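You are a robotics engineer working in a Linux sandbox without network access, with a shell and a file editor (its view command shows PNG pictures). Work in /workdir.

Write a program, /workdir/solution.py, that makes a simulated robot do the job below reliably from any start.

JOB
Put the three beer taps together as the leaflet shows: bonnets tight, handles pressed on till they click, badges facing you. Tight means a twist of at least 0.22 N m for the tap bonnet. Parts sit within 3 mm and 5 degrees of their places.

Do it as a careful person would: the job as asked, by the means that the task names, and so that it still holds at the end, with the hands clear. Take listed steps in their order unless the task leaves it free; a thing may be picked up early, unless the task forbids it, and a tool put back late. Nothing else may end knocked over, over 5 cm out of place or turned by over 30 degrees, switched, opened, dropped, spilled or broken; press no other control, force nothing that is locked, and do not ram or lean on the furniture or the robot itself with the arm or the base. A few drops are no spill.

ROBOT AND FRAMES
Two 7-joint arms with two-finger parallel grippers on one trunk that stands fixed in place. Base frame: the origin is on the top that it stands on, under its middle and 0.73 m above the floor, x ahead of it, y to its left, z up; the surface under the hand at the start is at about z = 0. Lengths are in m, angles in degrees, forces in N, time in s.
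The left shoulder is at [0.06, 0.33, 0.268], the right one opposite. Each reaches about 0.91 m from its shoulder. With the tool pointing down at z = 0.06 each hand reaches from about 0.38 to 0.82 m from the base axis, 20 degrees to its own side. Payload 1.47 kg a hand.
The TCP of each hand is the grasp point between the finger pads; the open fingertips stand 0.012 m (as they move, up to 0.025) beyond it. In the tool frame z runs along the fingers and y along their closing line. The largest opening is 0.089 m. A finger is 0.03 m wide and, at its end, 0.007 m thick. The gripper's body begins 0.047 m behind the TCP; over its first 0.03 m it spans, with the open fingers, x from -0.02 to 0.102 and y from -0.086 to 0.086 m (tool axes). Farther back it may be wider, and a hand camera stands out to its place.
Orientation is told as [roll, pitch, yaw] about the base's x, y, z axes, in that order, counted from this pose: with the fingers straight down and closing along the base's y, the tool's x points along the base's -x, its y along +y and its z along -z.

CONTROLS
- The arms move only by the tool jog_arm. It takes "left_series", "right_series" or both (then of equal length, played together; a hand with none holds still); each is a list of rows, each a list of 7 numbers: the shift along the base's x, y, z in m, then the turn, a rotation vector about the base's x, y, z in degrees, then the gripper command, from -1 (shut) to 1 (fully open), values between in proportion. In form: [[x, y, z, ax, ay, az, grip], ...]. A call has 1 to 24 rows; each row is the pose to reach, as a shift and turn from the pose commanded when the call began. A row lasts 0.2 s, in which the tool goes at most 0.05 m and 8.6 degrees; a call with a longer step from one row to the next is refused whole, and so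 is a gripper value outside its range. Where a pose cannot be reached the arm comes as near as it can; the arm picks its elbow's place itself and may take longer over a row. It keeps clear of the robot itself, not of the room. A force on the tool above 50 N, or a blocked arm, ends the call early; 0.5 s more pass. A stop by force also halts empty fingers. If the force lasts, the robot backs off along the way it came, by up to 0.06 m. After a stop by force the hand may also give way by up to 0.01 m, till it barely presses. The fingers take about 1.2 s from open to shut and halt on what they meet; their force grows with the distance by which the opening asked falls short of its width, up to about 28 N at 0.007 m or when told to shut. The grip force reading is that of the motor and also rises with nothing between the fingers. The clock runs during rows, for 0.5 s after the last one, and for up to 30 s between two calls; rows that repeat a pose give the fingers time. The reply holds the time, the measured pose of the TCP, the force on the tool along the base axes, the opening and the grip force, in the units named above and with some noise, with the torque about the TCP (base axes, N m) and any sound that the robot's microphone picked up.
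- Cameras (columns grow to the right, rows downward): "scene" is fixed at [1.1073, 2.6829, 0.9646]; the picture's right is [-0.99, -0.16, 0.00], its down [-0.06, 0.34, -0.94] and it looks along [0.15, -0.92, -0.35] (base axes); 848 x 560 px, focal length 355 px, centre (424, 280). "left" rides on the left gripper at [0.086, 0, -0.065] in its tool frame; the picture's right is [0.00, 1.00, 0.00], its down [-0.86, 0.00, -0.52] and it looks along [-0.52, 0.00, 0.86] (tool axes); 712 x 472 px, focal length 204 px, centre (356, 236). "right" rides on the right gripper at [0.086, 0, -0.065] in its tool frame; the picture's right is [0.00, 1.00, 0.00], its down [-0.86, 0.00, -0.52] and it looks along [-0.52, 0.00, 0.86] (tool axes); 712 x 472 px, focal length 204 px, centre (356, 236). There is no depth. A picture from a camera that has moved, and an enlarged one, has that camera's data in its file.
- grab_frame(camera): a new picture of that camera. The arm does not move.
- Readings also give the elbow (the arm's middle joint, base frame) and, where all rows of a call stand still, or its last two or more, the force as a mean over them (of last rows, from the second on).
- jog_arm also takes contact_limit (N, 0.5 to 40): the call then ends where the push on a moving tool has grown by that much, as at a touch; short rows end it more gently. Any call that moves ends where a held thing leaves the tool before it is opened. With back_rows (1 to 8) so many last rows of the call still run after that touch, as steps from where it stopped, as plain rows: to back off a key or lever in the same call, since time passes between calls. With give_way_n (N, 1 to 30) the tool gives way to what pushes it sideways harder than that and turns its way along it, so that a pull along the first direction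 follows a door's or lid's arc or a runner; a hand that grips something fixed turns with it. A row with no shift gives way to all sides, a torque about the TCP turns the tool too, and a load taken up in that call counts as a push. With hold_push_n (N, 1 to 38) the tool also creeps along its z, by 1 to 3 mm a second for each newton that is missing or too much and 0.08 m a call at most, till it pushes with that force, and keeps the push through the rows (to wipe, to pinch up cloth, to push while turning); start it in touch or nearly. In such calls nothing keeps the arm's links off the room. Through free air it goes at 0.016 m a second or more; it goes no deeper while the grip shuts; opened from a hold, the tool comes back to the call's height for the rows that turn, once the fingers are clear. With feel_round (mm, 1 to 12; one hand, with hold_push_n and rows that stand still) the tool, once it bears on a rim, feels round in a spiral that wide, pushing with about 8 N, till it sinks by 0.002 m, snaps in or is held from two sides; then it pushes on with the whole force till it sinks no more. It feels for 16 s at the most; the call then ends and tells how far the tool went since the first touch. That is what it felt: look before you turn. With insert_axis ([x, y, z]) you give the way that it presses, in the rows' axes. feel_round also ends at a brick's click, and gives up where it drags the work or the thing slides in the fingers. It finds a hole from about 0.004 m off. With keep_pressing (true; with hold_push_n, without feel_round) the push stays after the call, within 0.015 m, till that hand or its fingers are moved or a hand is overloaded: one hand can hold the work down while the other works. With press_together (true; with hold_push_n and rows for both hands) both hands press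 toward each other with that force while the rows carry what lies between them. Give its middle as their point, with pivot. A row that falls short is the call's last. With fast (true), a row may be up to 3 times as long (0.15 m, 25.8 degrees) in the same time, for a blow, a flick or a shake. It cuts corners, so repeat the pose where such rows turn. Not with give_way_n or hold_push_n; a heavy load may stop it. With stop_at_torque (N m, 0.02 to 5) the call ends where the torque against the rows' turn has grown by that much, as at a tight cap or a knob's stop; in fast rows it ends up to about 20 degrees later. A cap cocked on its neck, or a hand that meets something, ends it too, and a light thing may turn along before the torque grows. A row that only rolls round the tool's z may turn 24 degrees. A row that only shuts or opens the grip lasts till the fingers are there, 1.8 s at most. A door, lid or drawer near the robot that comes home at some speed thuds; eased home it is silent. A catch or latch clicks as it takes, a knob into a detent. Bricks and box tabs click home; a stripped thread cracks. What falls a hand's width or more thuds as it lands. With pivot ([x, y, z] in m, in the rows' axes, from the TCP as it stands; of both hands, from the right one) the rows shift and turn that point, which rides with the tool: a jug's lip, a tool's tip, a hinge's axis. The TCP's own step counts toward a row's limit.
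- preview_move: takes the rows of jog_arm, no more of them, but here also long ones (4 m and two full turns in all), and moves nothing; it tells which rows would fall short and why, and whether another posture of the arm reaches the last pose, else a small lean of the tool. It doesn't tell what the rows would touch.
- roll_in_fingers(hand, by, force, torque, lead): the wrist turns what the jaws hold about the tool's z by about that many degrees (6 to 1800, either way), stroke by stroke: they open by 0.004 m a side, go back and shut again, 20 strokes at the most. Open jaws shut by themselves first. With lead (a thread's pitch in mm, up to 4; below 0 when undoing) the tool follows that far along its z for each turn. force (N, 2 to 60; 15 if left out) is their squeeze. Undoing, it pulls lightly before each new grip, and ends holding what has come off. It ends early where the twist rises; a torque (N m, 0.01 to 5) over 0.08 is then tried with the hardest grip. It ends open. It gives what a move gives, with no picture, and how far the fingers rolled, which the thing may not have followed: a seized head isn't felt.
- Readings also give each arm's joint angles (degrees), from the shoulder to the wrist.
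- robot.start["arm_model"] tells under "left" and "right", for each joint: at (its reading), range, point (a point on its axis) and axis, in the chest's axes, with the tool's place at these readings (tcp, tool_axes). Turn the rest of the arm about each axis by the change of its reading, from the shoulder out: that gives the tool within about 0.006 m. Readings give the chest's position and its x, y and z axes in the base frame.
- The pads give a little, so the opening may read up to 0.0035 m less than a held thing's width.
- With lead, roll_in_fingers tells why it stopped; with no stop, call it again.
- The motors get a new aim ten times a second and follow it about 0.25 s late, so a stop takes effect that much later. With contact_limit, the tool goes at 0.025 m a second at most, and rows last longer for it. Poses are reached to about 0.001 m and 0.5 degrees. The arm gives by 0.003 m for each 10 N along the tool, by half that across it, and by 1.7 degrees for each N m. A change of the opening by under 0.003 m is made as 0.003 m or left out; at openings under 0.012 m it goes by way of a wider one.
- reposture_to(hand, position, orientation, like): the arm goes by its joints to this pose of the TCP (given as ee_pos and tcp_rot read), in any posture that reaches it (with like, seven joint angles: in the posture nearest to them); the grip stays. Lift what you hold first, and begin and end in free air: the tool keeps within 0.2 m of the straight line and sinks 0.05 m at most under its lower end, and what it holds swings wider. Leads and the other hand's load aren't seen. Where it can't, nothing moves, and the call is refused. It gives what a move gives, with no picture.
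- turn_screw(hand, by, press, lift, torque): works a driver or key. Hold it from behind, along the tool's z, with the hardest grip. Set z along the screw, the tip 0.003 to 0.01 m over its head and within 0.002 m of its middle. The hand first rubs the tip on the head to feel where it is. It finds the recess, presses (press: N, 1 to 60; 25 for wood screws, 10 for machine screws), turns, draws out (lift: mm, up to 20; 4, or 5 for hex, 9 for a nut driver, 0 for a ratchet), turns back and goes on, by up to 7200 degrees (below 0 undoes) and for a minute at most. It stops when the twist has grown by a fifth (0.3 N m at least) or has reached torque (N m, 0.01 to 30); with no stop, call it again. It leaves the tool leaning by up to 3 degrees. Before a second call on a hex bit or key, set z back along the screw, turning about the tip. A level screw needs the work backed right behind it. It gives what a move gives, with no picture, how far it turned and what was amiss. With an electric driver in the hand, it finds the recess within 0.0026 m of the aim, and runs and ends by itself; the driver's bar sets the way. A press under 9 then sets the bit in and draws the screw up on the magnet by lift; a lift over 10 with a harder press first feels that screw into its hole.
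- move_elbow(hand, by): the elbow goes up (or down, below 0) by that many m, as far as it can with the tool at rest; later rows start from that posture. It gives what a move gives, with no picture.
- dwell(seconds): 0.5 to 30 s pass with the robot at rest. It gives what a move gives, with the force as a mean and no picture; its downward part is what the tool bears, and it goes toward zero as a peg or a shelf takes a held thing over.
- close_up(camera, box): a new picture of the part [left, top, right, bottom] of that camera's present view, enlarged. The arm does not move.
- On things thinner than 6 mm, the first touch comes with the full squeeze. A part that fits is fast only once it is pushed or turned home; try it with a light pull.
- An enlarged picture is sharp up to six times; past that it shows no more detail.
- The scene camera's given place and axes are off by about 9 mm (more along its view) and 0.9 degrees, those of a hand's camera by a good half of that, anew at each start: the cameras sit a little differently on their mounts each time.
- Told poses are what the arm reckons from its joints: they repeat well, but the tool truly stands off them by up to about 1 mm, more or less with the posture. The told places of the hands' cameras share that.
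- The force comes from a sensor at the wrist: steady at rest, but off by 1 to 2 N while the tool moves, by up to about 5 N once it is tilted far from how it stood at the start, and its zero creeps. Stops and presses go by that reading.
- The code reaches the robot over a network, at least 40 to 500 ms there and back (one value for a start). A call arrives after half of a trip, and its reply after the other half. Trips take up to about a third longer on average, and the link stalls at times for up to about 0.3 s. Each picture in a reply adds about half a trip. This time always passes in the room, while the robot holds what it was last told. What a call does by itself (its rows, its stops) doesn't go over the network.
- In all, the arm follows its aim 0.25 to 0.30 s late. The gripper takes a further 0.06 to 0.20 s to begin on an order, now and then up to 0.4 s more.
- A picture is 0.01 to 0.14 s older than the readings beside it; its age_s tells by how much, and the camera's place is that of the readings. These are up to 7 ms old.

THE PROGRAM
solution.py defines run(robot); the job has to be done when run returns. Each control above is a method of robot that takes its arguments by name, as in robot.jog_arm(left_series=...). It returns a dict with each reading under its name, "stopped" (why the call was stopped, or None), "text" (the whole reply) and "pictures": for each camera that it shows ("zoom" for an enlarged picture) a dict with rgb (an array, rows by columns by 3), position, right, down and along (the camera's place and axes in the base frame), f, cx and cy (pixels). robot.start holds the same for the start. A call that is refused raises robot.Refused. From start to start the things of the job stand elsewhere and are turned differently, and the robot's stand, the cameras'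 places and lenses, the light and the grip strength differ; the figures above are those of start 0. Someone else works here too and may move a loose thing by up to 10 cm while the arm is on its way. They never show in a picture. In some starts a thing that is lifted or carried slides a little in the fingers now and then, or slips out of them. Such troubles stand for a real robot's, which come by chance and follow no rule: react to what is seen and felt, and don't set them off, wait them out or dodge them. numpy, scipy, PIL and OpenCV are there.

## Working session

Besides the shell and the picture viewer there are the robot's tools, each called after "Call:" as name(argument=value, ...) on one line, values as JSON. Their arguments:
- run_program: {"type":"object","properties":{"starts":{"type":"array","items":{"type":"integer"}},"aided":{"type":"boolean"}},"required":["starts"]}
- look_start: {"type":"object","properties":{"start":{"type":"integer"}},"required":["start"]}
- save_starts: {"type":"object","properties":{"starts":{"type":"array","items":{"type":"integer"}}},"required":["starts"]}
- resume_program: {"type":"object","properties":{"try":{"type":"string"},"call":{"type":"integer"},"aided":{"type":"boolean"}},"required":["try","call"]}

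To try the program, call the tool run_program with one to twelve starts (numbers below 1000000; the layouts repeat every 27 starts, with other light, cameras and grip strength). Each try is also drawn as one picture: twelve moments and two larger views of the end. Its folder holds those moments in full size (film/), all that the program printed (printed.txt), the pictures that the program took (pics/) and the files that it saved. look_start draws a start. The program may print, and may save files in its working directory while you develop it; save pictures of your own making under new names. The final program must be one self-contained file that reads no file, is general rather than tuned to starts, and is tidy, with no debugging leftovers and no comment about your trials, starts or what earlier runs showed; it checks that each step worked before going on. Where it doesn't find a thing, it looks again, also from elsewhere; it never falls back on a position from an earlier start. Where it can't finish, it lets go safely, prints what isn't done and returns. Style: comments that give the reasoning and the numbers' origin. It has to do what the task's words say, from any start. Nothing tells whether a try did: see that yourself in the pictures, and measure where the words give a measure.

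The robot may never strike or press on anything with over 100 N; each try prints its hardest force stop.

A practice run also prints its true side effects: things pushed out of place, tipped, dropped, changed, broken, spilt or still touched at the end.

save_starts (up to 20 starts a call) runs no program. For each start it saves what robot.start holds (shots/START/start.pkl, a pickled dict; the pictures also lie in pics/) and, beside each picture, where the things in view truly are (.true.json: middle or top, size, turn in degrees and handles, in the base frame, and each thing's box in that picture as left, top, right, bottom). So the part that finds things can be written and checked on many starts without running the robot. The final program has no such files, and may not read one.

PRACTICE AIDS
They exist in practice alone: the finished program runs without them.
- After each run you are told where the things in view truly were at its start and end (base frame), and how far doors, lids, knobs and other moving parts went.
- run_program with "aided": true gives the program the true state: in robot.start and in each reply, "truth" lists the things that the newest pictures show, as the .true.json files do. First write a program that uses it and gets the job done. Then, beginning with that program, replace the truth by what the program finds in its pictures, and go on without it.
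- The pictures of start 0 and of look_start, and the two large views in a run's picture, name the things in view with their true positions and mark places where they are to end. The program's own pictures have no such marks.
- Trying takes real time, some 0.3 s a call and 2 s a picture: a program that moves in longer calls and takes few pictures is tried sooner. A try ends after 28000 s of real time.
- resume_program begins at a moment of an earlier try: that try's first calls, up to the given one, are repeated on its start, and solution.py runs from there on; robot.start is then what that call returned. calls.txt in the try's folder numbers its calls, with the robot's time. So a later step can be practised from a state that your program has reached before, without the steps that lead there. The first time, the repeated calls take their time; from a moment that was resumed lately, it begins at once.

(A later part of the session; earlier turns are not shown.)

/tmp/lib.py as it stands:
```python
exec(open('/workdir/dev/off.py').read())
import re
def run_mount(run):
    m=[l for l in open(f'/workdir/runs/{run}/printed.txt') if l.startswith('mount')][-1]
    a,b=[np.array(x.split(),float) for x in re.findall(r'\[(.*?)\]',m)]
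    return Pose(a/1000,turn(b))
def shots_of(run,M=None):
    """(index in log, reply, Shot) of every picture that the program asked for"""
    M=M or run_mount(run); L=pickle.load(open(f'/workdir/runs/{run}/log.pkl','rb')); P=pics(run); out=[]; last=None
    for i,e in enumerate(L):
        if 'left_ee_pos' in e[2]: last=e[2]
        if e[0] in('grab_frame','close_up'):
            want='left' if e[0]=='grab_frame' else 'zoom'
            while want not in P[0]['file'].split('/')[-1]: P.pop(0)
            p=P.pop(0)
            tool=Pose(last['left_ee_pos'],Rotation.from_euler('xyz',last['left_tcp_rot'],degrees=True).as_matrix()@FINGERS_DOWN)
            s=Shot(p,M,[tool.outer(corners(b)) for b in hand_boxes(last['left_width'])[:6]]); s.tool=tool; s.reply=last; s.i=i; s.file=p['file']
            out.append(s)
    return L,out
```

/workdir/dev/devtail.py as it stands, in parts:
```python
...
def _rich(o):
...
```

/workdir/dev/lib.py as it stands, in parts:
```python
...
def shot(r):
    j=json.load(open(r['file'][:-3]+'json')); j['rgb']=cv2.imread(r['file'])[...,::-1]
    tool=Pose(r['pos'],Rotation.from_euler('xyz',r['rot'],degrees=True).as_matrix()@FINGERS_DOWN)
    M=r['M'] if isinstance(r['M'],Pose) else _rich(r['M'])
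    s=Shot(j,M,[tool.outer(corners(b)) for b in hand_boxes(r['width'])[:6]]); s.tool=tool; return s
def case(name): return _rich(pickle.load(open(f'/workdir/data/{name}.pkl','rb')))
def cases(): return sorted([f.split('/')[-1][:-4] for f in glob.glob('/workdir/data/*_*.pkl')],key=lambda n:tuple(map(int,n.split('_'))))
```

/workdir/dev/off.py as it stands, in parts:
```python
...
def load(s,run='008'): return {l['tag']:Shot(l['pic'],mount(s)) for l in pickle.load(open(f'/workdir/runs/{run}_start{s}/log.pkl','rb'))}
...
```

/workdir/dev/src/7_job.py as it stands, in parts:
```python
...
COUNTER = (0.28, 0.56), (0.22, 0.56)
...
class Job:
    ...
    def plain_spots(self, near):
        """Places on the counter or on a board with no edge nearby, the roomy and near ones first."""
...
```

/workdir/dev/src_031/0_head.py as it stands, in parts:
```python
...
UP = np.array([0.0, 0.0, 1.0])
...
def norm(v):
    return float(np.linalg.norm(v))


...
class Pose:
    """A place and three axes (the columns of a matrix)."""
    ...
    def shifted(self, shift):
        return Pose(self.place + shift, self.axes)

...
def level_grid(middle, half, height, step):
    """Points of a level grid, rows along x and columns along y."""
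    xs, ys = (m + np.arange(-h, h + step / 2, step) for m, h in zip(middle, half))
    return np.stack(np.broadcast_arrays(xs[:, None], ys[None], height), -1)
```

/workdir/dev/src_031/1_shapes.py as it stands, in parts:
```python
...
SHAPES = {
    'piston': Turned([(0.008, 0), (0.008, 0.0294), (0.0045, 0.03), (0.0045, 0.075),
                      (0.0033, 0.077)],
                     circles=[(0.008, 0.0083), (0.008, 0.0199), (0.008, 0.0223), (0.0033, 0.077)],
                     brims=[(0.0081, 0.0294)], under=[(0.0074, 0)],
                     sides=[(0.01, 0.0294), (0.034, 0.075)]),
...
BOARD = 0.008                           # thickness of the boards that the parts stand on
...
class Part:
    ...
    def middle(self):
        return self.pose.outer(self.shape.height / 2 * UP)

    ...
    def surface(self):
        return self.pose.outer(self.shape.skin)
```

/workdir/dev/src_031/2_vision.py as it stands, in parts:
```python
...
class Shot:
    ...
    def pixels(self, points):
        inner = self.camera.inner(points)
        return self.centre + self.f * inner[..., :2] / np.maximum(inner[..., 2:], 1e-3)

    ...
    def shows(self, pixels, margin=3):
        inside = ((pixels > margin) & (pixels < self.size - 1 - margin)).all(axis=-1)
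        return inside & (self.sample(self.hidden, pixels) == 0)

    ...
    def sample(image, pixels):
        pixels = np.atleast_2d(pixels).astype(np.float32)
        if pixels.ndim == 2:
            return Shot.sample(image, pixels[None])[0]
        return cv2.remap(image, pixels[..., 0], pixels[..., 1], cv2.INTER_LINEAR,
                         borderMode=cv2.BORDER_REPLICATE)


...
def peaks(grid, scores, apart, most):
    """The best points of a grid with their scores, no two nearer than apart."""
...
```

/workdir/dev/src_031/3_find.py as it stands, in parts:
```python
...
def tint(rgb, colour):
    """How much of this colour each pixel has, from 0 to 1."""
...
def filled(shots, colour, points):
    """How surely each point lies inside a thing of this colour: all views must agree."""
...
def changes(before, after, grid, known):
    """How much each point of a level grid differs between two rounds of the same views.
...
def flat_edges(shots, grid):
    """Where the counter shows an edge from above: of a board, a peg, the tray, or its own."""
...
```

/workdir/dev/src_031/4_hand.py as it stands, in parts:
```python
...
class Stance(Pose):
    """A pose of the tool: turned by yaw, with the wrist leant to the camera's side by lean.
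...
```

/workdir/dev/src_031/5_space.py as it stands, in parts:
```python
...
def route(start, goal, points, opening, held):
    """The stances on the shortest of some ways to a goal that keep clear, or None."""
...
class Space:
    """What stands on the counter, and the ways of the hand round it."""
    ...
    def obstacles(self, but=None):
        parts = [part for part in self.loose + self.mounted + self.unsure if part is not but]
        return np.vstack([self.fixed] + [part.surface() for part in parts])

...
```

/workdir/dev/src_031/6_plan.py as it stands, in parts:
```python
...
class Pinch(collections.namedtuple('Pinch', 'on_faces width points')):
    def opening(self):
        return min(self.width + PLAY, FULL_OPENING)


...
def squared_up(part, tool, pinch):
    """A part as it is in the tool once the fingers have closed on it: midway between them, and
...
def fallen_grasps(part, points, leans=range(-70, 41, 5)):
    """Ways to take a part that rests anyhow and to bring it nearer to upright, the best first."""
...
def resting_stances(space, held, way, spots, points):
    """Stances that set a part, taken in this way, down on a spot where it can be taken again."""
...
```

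```bash
cd /workdir; cat dev/plan_eval.py; cat dev/off.py; cat dev/dry.py; ls data | wc -l; ls data | head -5; cat dev/mkdata.py; ls runs/031_start58/*.pkl | head -40
```

```text
exec(open('/workdir/dev/lib.py').read())
import io,contextlib
F={}
for i in (0,1): F.update(pickle.load(open(f'/tmp/fit{i}.pkl','rb')))
class Fake:
    def __init__(s): s.stance=s.pose=Stance([.3,.8,.3],-240); s.width=.03; s.camera=Pose([.0862,0,-.0653]); s.n=0
    def go(s,g,step=0): s.stance=s.pose=g; s.n+=1
    def untwist(s): pass
    def reaches(s,x): return True
def setup(n):
    c=case(n); job=Job.__new__(Job); job.hand=h=Fake(); job.space=sp=Space(h); job.front=-180; job.felt=[]
    job.taps=c['stock']['taps']; font=Pose([*job.taps[1].rim[:2],0],job.taps[1].socket.axes)
    sp.fixed=np.vstack([font_surface(font),*map(stand_surface,c['stock']['loose'])])
    kinds=list(FITS); k=kinds.index(c['kind'])
    sp.loose=[p for p in c['loose'] if kinds.index(p.kind)>=k]
    import os
    if os.environ.get('NOB'): sp.loose=[p for p in sp.loose if p.kind!='badge']
    sp.mounted=[t.part(q) for q in kinds[:k] for t in job.taps]
    job.views=[(None,shot(r)) for r in c['first']]; job.latest=[shot(r) for r in c['after']]
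    return c,job,h,sp
if __name__=='__main__':
  names=sys.argv[2:] or [n for n in cases() if n in F and F[n][1]>.5]
  for n in names[int(sys.argv[1])::2]:
    c,job,h,sp=setup(n); t0=time.time()
    p=Part(c['kind'],c['colour'],_rich(F[n][0])); out='%s %s (%d,%d,%d) t%d:'%(n,p.kind[:3],*(p.middle()*1000),p.pose.tilt())
    try:
      for r in range(4):
        sp.loose.append(p)
        if not p.fallen() and standing_grasps(sp,p): out+=' OK'; break
        plan=job.plan_turn(p)
        if plan is None: out+=' STUCK'; break
        w,st=plan; out+=' [y%d l%d>%d r%d w%d -> %d,%d]'%(w.grasp.yaw,w.grasp.lean,w.next_lean,w.rounds,w.pinch.width*1000,*(st.place[:2]*1000))
        h.width=w.pinch.opening(); sp.travel(w.grasp.shifted(w.out)); sp.loose.remove(p)
        sp.held=squared_up(p,w.grasp,w.pinch); h.width=w.pinch.width; sp.travel(st.shifted(.035*UP))
        q=Part(p.kind,p.colour,st@sp.held.pose); sp.held=None; m=q.middle(); hd=heading(q.pose.axes[:,2])
        p=settled(q,w.rounds)
        h.width=w.pinch.opening(); h.go(st.backed(.05)); sp.unsure=[p]; sp.travel(sp.viewpoint(p.middle(),outward(p.middle())+90,20,unhidden=True)); sp.unsure=[]
    except Trouble as e: out+=' !!! %s'%e
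    if not out.endswith(': OK'): print(out,'%.0fs'%(time.time()-t0),flush=True)
import sys,pickle,glob,json,time,numpy as np,cv2
np.set_printoptions(precision=4,suppress=True,linewidth=170)
for f in sorted(glob.glob('/workdir/dev/src/*.py')): exec(compile(open(f).read(),f,'exec'))
sys.path.insert(0,'/workdir/dev')
from vis import CAL
from sheet import sheet
from truth import truth
def mount(s): c=np.array(CAL[s]); return Pose(c[:3]/1000,turn(c[3:]))
def load(s,run='008'): return {l['tag']:Shot(l['pic'],mount(s)) for l in pickle.load(open(f'/workdir/runs/{run}_start{s}/log.pkl','rb'))}
def overlay(shot,shape,pose,k=1,im=None,col=(0,255,0)):
    im=cv2.resize(shot.rgb,None,fx=k,fy=k,interpolation=cv2.INTER_CUBIC) if im is None else im
    for u in shot.pixels(pose.outer(shape.edges(pose.inner(shot.camera.place))[0])):
        cv2.circle(im,tuple(int(a) for a in np.round(((u+.5)*k-.5)*16)),10,col,-1,cv2.LINE_AA,4)
    return im
def crop(shot,shape,pose,n=300,half=None):
    P=shot.pixels(pose.outer(shape.edges(pose.inner(shot.camera.place))[0])); c=(P.max(0)+P.min(0))/2; h=half or (P.max(0)-P.min(0)).max()*0.65
    k=n/2/h; M=np.array([[k,0,n/2-k*c[0]],[0,k,n/2-k*c[1]]]); im=cv2.warpAffine(shot.rgb,M,(n,n),flags=cv2.INTER_CUBIC)
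    for u in (P-c)*k+n/2: cv2.circle(im,tuple(int(a) for a in np.round(u*16)),10,(0,255,0),-1,cv2.LINE_AA,4)
    return im
def pics(run):
    out=[]
    for f in sorted(glob.glob(f'/workdir/runs/{run}/pics/*.png')):
        if f.split('/')[-1].startswith('000') or 'scene' in f: continue
        j=json.load(open(f[:-3]+'json')); j['rgb']=cv2.imread(f)[...,::-1]; j['file']=f; out.append(j)
    return out
exec(open('/workdir/dev/off.py').read())
# dry run of the planner with a fake hand and true places
class Fake:
    def __init__(s): s.stance=s.pose=Stance([.3,.8,.3],-240); s.width=.03; s.camera=Pose([.0862,0,-.0653]); s.n=0
    def go(s,g,step=0): s.stance=s.pose=g; s.n+=1
    def untwist(s): pass
def setup(st):
    job=Job.__new__(Job); job.hand=h=Fake(); job.space=sp=Space(h); font=Pose([.26,.64,0]); sp.fixed=font_surface(font); job.front=-180
    for t in truth(st):
        k=[k for k in FITS if k in t['name']]
        if k: sp.loose.append(Part(k[0],None,Pose([*t['centre'][:2],.008],turn((t['yaw']-90)*UP))))
    sp.fixed=np.vstack([sp.fixed,*map(stand_surface,sp.loose)])
    job.taps=[Tap(n,np.array([.26,y,.106]),Pose([.19,y,.117])) for n,y in zip('lmr',(.55,.64,.73))]
    return job,h,sp
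if __name__=='__main__':
  print([comfortable(Stance(v[:3],*v[3:])) for vs in VIEWS for v in vs])
  for st in map(int,sys.argv[1:]):
    job,h,sp=setup(st)
    t0=time.time(); out=[]
    for kind in FITS:
        for i,p in enumerate(sorted([p for p in sp.loose if p.kind==kind],key=lambda p:-norm(p.pose.place[:2]-SHOULDER[:2]))):
          try:
            tap=job.taps[i]; part=tap.part(kind)
            h.width=FITS[kind].opening; g=standing_grasps(sp,p)[0]; h.n=0
            sp.travel(sp.viewpoint(p.middle(),g.yaw,g.lean,.19,.07)); v=sp.viewpoint(p.middle(),g.yaw,g.lean); sp.travel(v)
            if kind=='badge':
                m=p.pose.outer(.049*UP); sp.travel(sp.viewpoint(m,wrapped(heading(p.pose.axes[:,0])+180,outward(m)),20,.17))
            sp.travel(g.backed(fingertip(FITS[kind].width)-g.inner(p.surface())[:,2].min()+.018))
            cl=clearance(g,sp.obstacles(but=p),h.width)
            sp.loose.remove(p); sp.held=Part(kind,None,g.inverse()@p.pose); h.width=FITS[kind].width; h.go(g.shifted(.03*UP))
            sp.travel(job.placing(tap.mouth(kind)+.024*UP)); h.go(job.placing(part.pose.place)); sp.held=None; sp.mounted.append(part); h.width=FITS[kind].opening; job.rise(tap,part)
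            if kind in('handle','badge'): a=(part.middle()+.01*UP,job.front+90*(kind=='badge'),0,.18)
            else: a=(tap.stem-.02*UP,job.front,0,.17)
            for side in (.07,0): sp.travel(sp.viewpoint(*a,side))
            if kind=='badge':
                m=part.pose.outer(.049*UP); v=sp.viewpoint(m,wrapped(215,outward(m)),20,.17); sp.travel(v)
            out.append('%s %.0f/%.0f/%.0f c%.0f n%d'%(kind[:3],g.yaw,g.lean,v.lean,cl*1000,h.n))
          except Exception as e: out.append('!!! %s %r'%(kind,e)); sp.held=None
        h.width=.0889
        for v in VIEWS[0]:
            try: sp.travel(Stance(v[:3],*v[3:]))
            except Trouble as e: out.append('!!! view %s %s'%(kind,v))
    print(st,out,'%.1f'%(time.time()-t0),flush=True)
130
0_0.pkl
0_1.pkl
0_10.pkl
0_11.pkl
0_2.pkl
exec(open('/workdir/dev/lib.py').read())
import os
os.makedirs('/workdir/data',exist_ok=True)
for run in sys.argv[1:]:
    L,S=refs(run); stock=pickle.load(open(f'/workdir/runs/{run}/stock.pkl','rb'))
    before=S[:9]; gone=[]
    for k,e in enumerate([e[1] for e in L if e[0]=='dev' and e[1]['what']=='drop']):
        after=[s for s in S if e['n0']<=s['i']<e['n1']]; close=[s for s in S if e['n1']<=s['i']<e['n2']]
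        gone.append(e['gone'])
        pickle.dump(dict(e,first=S[:9],before=before,after=after,close=close,stock=stock,run=run,gones=list(gone)),open(f'/workdir/data/{run[9:]}_{k}.pkl','wb'))
        before=after
runs/031_start58/identify185.pkl
runs/031_start58/identify213.pkl
runs/031_start58/identify239.pkl
runs/031_start58/identify265.pkl
runs/031_start58/identify288.pkl
runs/031_start58/identify314.pkl
runs/031_start58/identify340.pkl
runs/031_start58/identify366.pkl
runs/031_start58/identify393.pkl
runs/031_start58/identify438.pkl
runs/031_start58/identify449.pkl
runs/031_start58/identify459.pkl
runs/031_start58/identify466.pkl
runs/031_start58/identify476.pkl
runs/031_start58/identify490.pkl
runs/031_start58/identify500.pkl
runs/031_start58/identify510.pkl
runs/031_start58/identify602.pkl
runs/031_start58/identify612.pkl
runs/031_start58/identify622.pkl
runs/031_start58/identify632.pkl
runs/031_start58/identify642.pkl
runs/031_start58/identify652.pkl
runs/031_start58/identify661.pkl
runs/031_start58/identify674.pkl
runs/031_start58/identify966.pkl
runs/031_start58/log.pkl
runs/031_start58/search172.pkl
runs/031_start58/search424.pkl
runs/031_start58/search591.pkl
runs/031_start58/search954.pkl
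runs/031_start58/views.pkl
```

```bash
cd /workdir; cat > dev/replay.py <<'E'
exec(open('/workdir/dev/lib.py').read())
class Fake:
    def __init__(s): s.stance=s.pose=Stance([.3,.8,.3],-240); s.width=.03; s.camera=Pose([.0862,0,-.0653]); s.n=0
    def go(s,g,step=0): s.stance=s.pose=g; s.n+=1
    def untwist(s): pass
    def reaches(s,x): return True
def restore(run,call):
    """the job as it was at the last mount before this call"""
    L=pickle.load(open(f'/workdir/runs/{run}/log.pkl','rb'))
    st=_rich([e[1] for e in L if e[0]=='dev' and e[1]['what']=='mount' and e[1]['n']<=call][-1]['state'])
    job=Job.__new__(Job); job.__dict__.update(st[0]); job.hand=Fake(); job.space=Space(job.hand); job.space.__dict__.update(st[2])
    job.views=_rich(pickle.load(open(f'/workdir/runs/{run}/views.pkl','rb')))
    S=[f for f in sorted(glob.glob(f'/workdir/runs/{run}/search*.pkl'),key=lambda f:int(re.findall(r'(\d+)\.pkl',f)[0])) if int(re.findall(r'(\d+)\.pkl',f)[0])<=call]
    job.latest=_rich(pickle.load(open(S[-1],'rb')))[1] if S else [s for _,s in job.views]
    return job,L
E
cat > /tmp/r1.py <<'E'
exec(open('/workdir/dev/replay.py').read())
job,L=restore('031_start58',239)
shots,spot,part,near=_rich(pickle.load(open('/workdir/runs/031_start58/identify239.pkl','rb')))
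job.space.loose.append(part); job.hand.stance=Stance([.4,.5,.15],-130,20)
sp=job.space
grid = level_grid(*COUNTER, BOARD, 0.003)
known = sp.obstacles(but=part)
likely = np.vstack([known, grid[flat_edges([shot for _, shot in job.views], grid)]])
spots=job.plain_spots(part.middle()); print(len(spots),spots[:5])
for w in fallen_grasps(part,likely):
    above, held = w.grasp.shifted(w.out), squared_up(part, w.grasp, w.pinch)
    print(w.grasp.place,w.grasp.yaw,w.grasp.lean,w.next_lean,w.rounds,w.pinch.width,bool(route(job.hand.stance, above, sp.obstacles(), w.pinch.opening(), None)),[(s.place,s.yaw) for s in itertools.islice(resting_stances(sp,held,w,spots,likely),2)])
P=[e for e in L if e[0]=='preview_move']
n=0
for e in L:
    if e[0]!='dev': n+=1
    if e[0]=='preview_move' and 239<n<262: print(n,e[2]['text'][:330])
E
python3 /tmp/r1.py
```

```text
88 [array([0.418, 0.454, 0.   ]), array([0.418, 0.48 , 0.   ]), array([0.418, 0.506, 0.   ]), array([0.394, 0.446, 0.   ]), array([0.418, 0.532, 0.   ])]
[0.437 0.448 0.028] -205.94927179408148 0.0 0.0 1 0.016000000000000007 True [(array([0.437, 0.446, 0.028]), -205.8955149490903), (array([0.426, 0.473, 0.028]), -115.89551494909031)]
[0.434 0.45  0.028] -205.94927179408148 0.0 0.0 1 0.016000000000000007 True [(array([0.434, 0.448, 0.028]), -205.8955149490903), (array([0.424, 0.47 , 0.028]), -115.89551494909031)]
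[0.441 0.446 0.028] -205.94927179408148 0.0 0.0 1 0.016000000000000007 True [(array([0.441, 0.445, 0.028]), -205.8955149490903), (array([0.427, 0.477, 0.028]), -115.89551494909031)]
[0.439 0.447 0.029] -205.94927179408148 -5.0 -5.0 1 0.016000000000000007 True [(array([0.439, 0.445, 0.029]), -205.8955149490903), (array([0.427, 0.475, 0.029]), -115.89551494909031)]
[0.435 0.449 0.029] -205.94927179408148 5.0 5.0 1 0.016000000000000007 True [(array([0.435, 0.447, 0.029]), -205.8955149490903), (array([0.425, 0.471, 0.029]), -115.89551494909031)]
[0.448 0.443 0.028] -205.94927179408148 0.0 0.0 1 0.016000000000000007 True [(array([0.448, 0.441, 0.028]), -205.8955149490903), (array([0.431, 0.484, 0.028]), -115.89551494909031)]
240 every row is in reach
241 every row is in reach
```

```bash
cd /workdir; cat /tmp/e1.py; cat dev/x_drops.py; python3 - <<'E'
exec(open('/workdir/dev/lib.py').read())
c=case('0_1'); print({k:(v if k not in('first','before','after','close','stock','gones','loose') else len(v)) for k,v in c.items()})
E
```

```text
exec(open('/workdir/dev/lib.py').read())
import io,contextlib
out={}
STALE='13_2 13_3 3_3 3_4 6_5 13_4 3_5 3_6 6_6 6_7 13_6 13_7 19_6 3_7 3_8 6_9 13_8 13_9 3_9 3_10 6_10 6_11 13_10 13_11 7_1 13_1 17_0 0_5 6_4 7_5 12_4 12_5 0_10 7_11 19_11'.split()
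for n in [n for n in cases() if n not in STALE][int(sys.argv[1])::2]:
    c=case(n)
    if c['spot'] is None or len(c['close'])<2: continue
    t=[t for t in c['new'] if c['kind'] in t['name']][0]
    S=[shot(r) for r in c['close']]; t0=time.time()
    with contextlib.redirect_stdout(io.StringIO()) as f: pose,sup=find_fallen(S,c["kind"],c["spot"],[q.middle() for q in c["loose"] if q.kind==c["kind"]])
    p=Part(c['kind'],c['colour'],pose); out[n]=(_plain(pose),sup)
    print(n,c['kind'],t['centre'],t['tilt'],'| err %.1f tilt %.0f sup %.2f'%(norm(p.middle()-t['centre'])*1000,pose.tilt(),sup),len(S),'%.0fs'%(time.time()-t0),flush=True)
pickle.dump(out,open(f'/tmp/fit{sys.argv[1]}.pkl','wb'))

def _run(robot):
    job = Job(robot); job.survey(); hand, space = job.hand, job.space
    rng = np.random.default_rng(int(abs(robot.start['right_ee_pos'][0]) * 1e4))
    _save('stock', dict(loose=space.loose, taps=job.taps, fixed=space.fixed, mount=hand.mount))
    fallen = []
    for kind in FITS:
        for i in rng.permutation(3)[:2]:
            tap = job.taps[i]; part = tap.part(kind)
            try:
                if not any(standing_grasps(space, p) for p in job.stock(kind, part.colour)[:3]): continue
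                job.locate_real = job.locate
                def locate(kind, colour):
                    for p in sorted(job.stock(kind, colour), key=lambda p: -norm(p.pose.place[:2] - SHOULDER[:2])):
                        if standing_grasps(space, p) and job.measure(p): return p
                    raise Trouble('none')
                job.locate = locate
                job.pick(kind, part.colour)
                at = _release(job, job.placing(tap.mouth(kind) + 0.024 * UP), rng.uniform())
                space.held = None; hand.holds = 0
                job.regroup(part); hand.grip(FULL_OPENING); hand.call('dwell', seconds=3)
                n0, seen = len(_LOG), []
                for stance, _ in job.views:
                    space.travel(stance); hand.look()
                    seen += [t for t in _things() if t['name'].split()[-1] in FITS]
                known = [p.middle() for p in space.loose] + fallen
                new = {tuple(t['centre']): t for t in seen if all(norm(t['centre'] - c) > 0.006 for c in known)}
                new = list({tuple(np.round(np.array(k) / 0.01)): t for k, t in new.items()}.values())
                print('DROP', kind, at * 1000, [(t['name'], t['centre'], t['tilt']) for t in new])
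                n1, spot = len(_LOG), None
                for t in new:
                    c = np.array(t['centre']); fallen.append(c); k = t['name'].split()[-1]; s = SHAPES[k]
                    space.fixed = np.vstack([space.fixed, c + circle(s.height / 2, s.radius if k != 'badge' else .008, 10)[0], c + s.height / 2 * UP * (t['tilt'] < 60)])
                for t in new:
                    if kind in t['name'] and t['centre'][2] > -0.01:
                        spot = np.r_[np.array(t['centre'][:2]) + rng.normal(0, .006, 2), 0.014]
                        space.look_round(spot, 0.035 + 0.5 * SHAPES[kind].height); break
                _LOG.append(('dev', dict(what='drop', kind=kind, colour=part.colour, at=at, new=new, n0=n0, n1=n1, n2=len(_LOG), spot=spot, gone=_plain(job.gone[-1]), loose=_plain(space.loose)), {}))
            except Trouble as trouble:
                print('trouble', kind, trouble)
                if space.held and not hand.lost_hold(): job.put_back()
                job.regroup(part); job.missing = False
{'what': 'drop', 'kind': 'piston', 'colour': None, 'at': array([0.24 , 0.375, 0.079]), 'new': [{'name': 'tap piston', 'centre': [0.25, 0.32, 0.016], 'size': [0.016, 0.016, 0.077], 'yaw': -143.0, 'tilt': 91, 'foot_top_z': [0.007, 0.025]}], 'n0': 111, 'n1': 131, 'n2': 141, 'spot': array([0.246, 0.316, 0.014]), 'gone': <__main__.Part object at 0x7f36b418c050>, 'loose': 16, 'first': 9, 'before': 9, 'after': 9, 'close': 4, 'stock': 4, 'run': '029_start0', 'gones': 2}
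```

```bash
cd /workdir; cat > /tmp/rank.py <<'E'
exec(open('/workdir/dev/replay.py').read())
grid=level_grid(*COUNTER,0.014,0.002)
def order(maps):
    hints=[]
    for m,count in maps:
        for spot,_ in peaks(grid,m,0.04,count):
            if all(norm((spot-o)[:2])>0.012 for o in hints): hints.append(spot)
    return hints
def rank(h,c,kind):
    lim=0.014+0.3*SHAPES[kind].height+0.002
    return next((i for i,s in enumerate(h) if (abs(s-c)[:2]<lim).all()),99)
def items():
    for f in sorted(glob.glob('/workdir/runs/031*/search*.pkl')+glob.glob('/workdir/runs/030*/search*.pkl')):
        run=f.split('/')[-2]; call=int(re.findall(r'(\d+)\.pkl',f)[0])
        L=pickle.load(open(f'/workdir/runs/{run}/log.pkl','rb'))
        m=[e[1] for e in L if e[0]=='dev' and e[1]['what']=='mount' and e[1]['n']<=call][-1]
        st=_rich(m['state']); kind=m['kind']; colour=[t for t in st[0]['taps'] if t.name==m['tap']][0].colour if kind in('handle','badge') else None
        C=[e for e in L if e[0]!='dev'][call-25:call]; seen={}
        for e in C:
            tr=e[2].get('truth')
            if tr:
                for t in (tr['things'] if isinstance(tr,dict) else tr):
                    if t['name'].split()[-1]==kind and (colour is None or colour in t['name']) and -0.01<t['centre'][2]<0.07 and all(norm(p.middle()-t['centre'])>0.006 for p in st[2]['loose']): seen[tuple(np.round(t['centre'],2))]=t
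        if not seen: continue
        first,latest,known=_rich(pickle.load(open(f,'rb')))
        yield run[4:]+'/'+str(call),kind,colour,first,latest,known,[p.surface() for p in st[2]['loose']],[np.array(t['centre']) for t in seen.values()]
    for n in cases()[::2]:
        c=case(n); T=[np.array(t['centre']) for t in c['new'] if c['kind'] in t['name'] and t['centre'][2]>-0.01]
        if T and norm((T[0]-c['gone'].middle())[:2])>0.01: yield n,c['kind'],c['colour'],[shot(r) for r in c['before']],[shot(r) for r in c['after']],[c['gone'].surface()],[p.surface() for p in c['loose']],T[:1]
out=[]
for name,kind,colour,first,latest,known,loose,T in items():
    a,b=changes(first,latest,grid,known),changes(first,latest,grid,[])
    hue=colour or {'seal':'red','collar':'brass'}.get(kind,'grey')
    def col(shots):
        v=np.ma.array([np.ma.array(tint(s.sample(s.rgb,s.pixels(grid-0.006*UP)),hue),mask=~s.shows(s.pixels(grid))) for s in shots])
        return cv2.GaussianBlur(np.ma.median(v,axis=0).filled(0).astype(np.float32),(0,0),2.5)
    out.append((name,kind,a.astype(np.float32),b.astype(np.float32),col(first),col(latest),T))
pickle.dump(out,open('/tmp/rank.pkl','wb')); print(len(out))
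E
time python3 /tmp/rank.py
```

```text
84
real	1m26.638s
user	1m29.003s
sys	0m4.274s
```

```bash
cd /workdir; cat > /tmp/rank2.py <<'E'
exec(open('/tmp/rank.py').read().split('def items')[0])
D=pickle.load(open('/tmp/rank.pkl','rb'))
V={'base':lambda a,b,c0,c1:[(a,3),(b,8)],
 'gain':lambda a,b,c0,c1:[(b*np.maximum(c1-c0,0),3),(a,3),(b,5)],
 'w':lambda a,b,c0,c1:[(a*(0.1+c1),3),(b*(0.1+c1),6)],
 'wg':lambda a,b,c0,c1:[(a*(0.05+np.maximum(c1-c0,0)),3),(b*(0.05+np.maximum(c1-c0,0)),6)],
 'mix':lambda a,b,c0,c1:[((a+0.4*b)*(0.05+np.maximum(c1-c0,0)),9)],
 'mix2':lambda a,b,c0,c1:[((a+0.4*b)*(0.2+np.maximum(c1-c0,0)),9)],
 'mix3':lambda a,b,c0,c1:[((a+b)*(0.1+np.maximum(c1-c0,0)),9)],
 }
R={k:[] for k in V}
for name,kind,a,b,c0,c1,T in D:
    r={k:min(rank(order(f(a,b,c0,c1)),t,kind) for t in T) for k,f in V.items()}
    for k in V: R[k].append(r[k])
    if max(r.values())>0: print(name,kind,T[0],list(r.values()))
for k in V: r=np.array(R[k]); print(k,(r==0).sum(),(r<3).sum(),(r<99).sum(),len(r))
E
python3 /tmp/rank2.py
```

```text
start54/1066 collar [0.333 0.63  0.006] [2, 0, 0, 0, 0, 0, 0]
start58/591 seal [0.279 0.447 0.005] [7, 0, 0, 0, 0, 0, 0]
start60/1092 badge [0.376 0.727 0.047] [99, 0, 0, 0, 0, 0, 0]
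start60/402 seal [0.342 0.482 0.005] [99, 0, 0, 0, 0, 0, 0]
start61/1141 handle [0.328 0.785 0.011] [1, 0, 0, 0, 0, 0, 0]
start61/181 piston [0.22  0.591 0.044] [0, 3, 0, 0, 0, 0, 0]
start61/851 collar [0.307 0.84  0.006] [1, 0, 0, 0, 0, 0, 0]
start66/1086 collar [0.354 0.602 0.01 ] [99, 0, 0, 0, 0, 0, 0]
start66/1247 collar [0.354 0.602 0.01 ] [2, 0, 0, 0, 0, 0, 0]
start66/1646 badge [0.352 0.726 0.048] [99, 99, 99, 99, 99, 99, 99]
start66/1889 badge [0.146 0.645 0.026] [99, 99, 99, 99, 99, 99, 99]
start66/2060 badge [0.372 0.639 0.047] [99, 99, 99, 99, 99, 99, 99]
start66/928 collar [0.354 0.602 0.01 ] [99, 0, 0, 0, 0, 0, 0]
start71/1154 handle [0.272 0.837 0.05 ] [99, 0, 0, 0, 0, 0, 0]
start71/1374 badge [0.212 0.679 0.014] [99, 0, 0, 0, 0, 0, 0]
start71/892 collar [0.33 0.82 0.01] [2, 0, 0, 0, 0, 0, 0]
0_10 badge [0.19 0.55 0.14] [99, 99, 99, 99, 99, 99, 99]
1_4 bonnet [0.333 0.586 0.02 ] [1, 0, 0, 0, 0, 0, 0]
2_6 collar [0.142 0.612 0.01 ] [6, 99, 99, 99, 8, 5, 6]
3_1 piston [0.238 0.312 0.047] [0, 0, 99, 0, 0, 0, 0]
6_1 piston [0.21  0.434 0.008] [1, 0, 1, 0, 0, 0, 0]
7_1 piston [0.258 0.641 0.14 ] [99, 99, 5, 99, 99, 99, 99]
7_5 bonnet [0.259 0.645 0.161] [99, 99, 99, 99, 99, 99, 99]
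7_11 badge [0.19 0.64 0.14] [99, 99, 99, 99, 99, 99, 99]
10_1 piston [0.321 0.407 0.047] [0, 0, 99, 0, 0, 0, 0]
12_5 bonnet [0.26  0.73  0.113] [2, 4, 0, 99, 99, 2, 3]
17_0 piston [0.26 0.64 0.14] [99, 99, 99, 99, 99, 99, 99]
17_4 bonnet [0.25  0.612 0.026] [0, 3, 0, 0, 1, 1, 1]
19_0 piston [0.233 0.615 0.05 ] [0, 3, 0, 0, 0, 0, 0]
base 60 68 70 84
gain 71 71 75 84
w 72 73 74 84
wg 74 74 74 84
mix 73 74 75 84
mix2 73 75 76 84
mix3 73 74 76 84
```

```bash
cd /workdir; head -c 1500 dev/exp.py; echo; cat dev/build.py; ls -d runs/02[0-7]*; head -5 runs/025*/calls.txt; grep -l "_resume\|RESUME" runs/*/solution.py | head
```

```text
import numpy as np, cv2, pickle
from scipy.spatial.transform import Rotation as Rot
np.set_printoptions(precision=4,suppress=True,linewidth=160)
R0 = np.diag([-1.0, 1.0, -1.0])
def rpy2R(rpy): return Rot.from_euler('xyz', rpy, degrees=True).as_matrix() @ R0
def ori(yaw, lean=0): return Rot.from_euler('z', yaw, degrees=True).as_matrix() @ Rot.from_euler('y', -lean, degrees=True).as_matrix() @ R0
def tip(w): return 0.012+np.sqrt(0.055**2-(w/2-0.009)**2)-0.04204
LOG=[]
class Arm:
    def __init__(s, robot, g=1.0):
        s.r=robot; s.g=g
        s.take(robot.start if 'left_ee_pos' in robot.start else robot.dwell(seconds=0.5)); s.sync()
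    def sync(s): s.p=s.mp.copy(); s.R=s.mR.copy()
    def take(s, rep, tag=None):
        s.last=rep; s.mp=np.array(rep['left_ee_pos']); s.mR=rpy2R(rep['left_tcp_rot'])
        if tag:
            extra=[l for l in rep['text'].split('\n') if not l.startswith(('time','left_','right_','chest','left joints'))]
            print(tag,'t%.0f'%rep['time'],rep['left_ee_pos'],'e',np.round((s.mp-s.p)*1000,1),np.round(Rot.from_matrix(s.mR@s.R.T).as_rotvec(degrees=True),1),'F',rep['left_force'],'M',rep['left_moment'],'w',rep['left_width'],rep['left_grip_force'],[e.replace('the commanded pose now lies on the row','')[:230] for e in extra])
        return rep
    def jog(s, rows, tag=None, **kw):
        rep=s.r.jog_arm(left_series=[[float(x) for x in r]+[s.g] for r in rows], **kw); e=np.array(rows[-1],float)
        if 'hold_push_n' in kw or 'give_way_n' in k
import sys,glob
src=''.join(open(f).read() for f in sorted(glob.glob('/workdir/dev/src/*.py')))
if 'final' in sys.argv:
    src=''.join(l for l in src.splitlines(True) if not l.rstrip().endswith('#dbg'))
else:
    src+=open('/workdir/dev/devtail.py').read()
    for a in sys.argv[1:]: src+=open(a).read()
compile(src,'solution.py','exec'); open('/workdir/solution.py','w').write(src); print(len(src.splitlines()),'lines')
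runs/020_start0
runs/021_start0
runs/022_start0
runs/023_start0
runs/024_start1
runs/024_start14
runs/024_start3
runs/024_start5
runs/025_start3
runs/026_start10
runs/026_start11
runs/026_start12
runs/026_start13
runs/026_start15
runs/026_start2
runs/026_start3
runs/026_start4
runs/026_start6
runs/026_start7
runs/026_start8
runs/026_start9
runs/027_start7
1 2.4 s jog_arm
2 2.6 s grab_frame
3 5.9 s jog_arm
4 6.1 s grab_frame
5 9.3 s jog_arm
```

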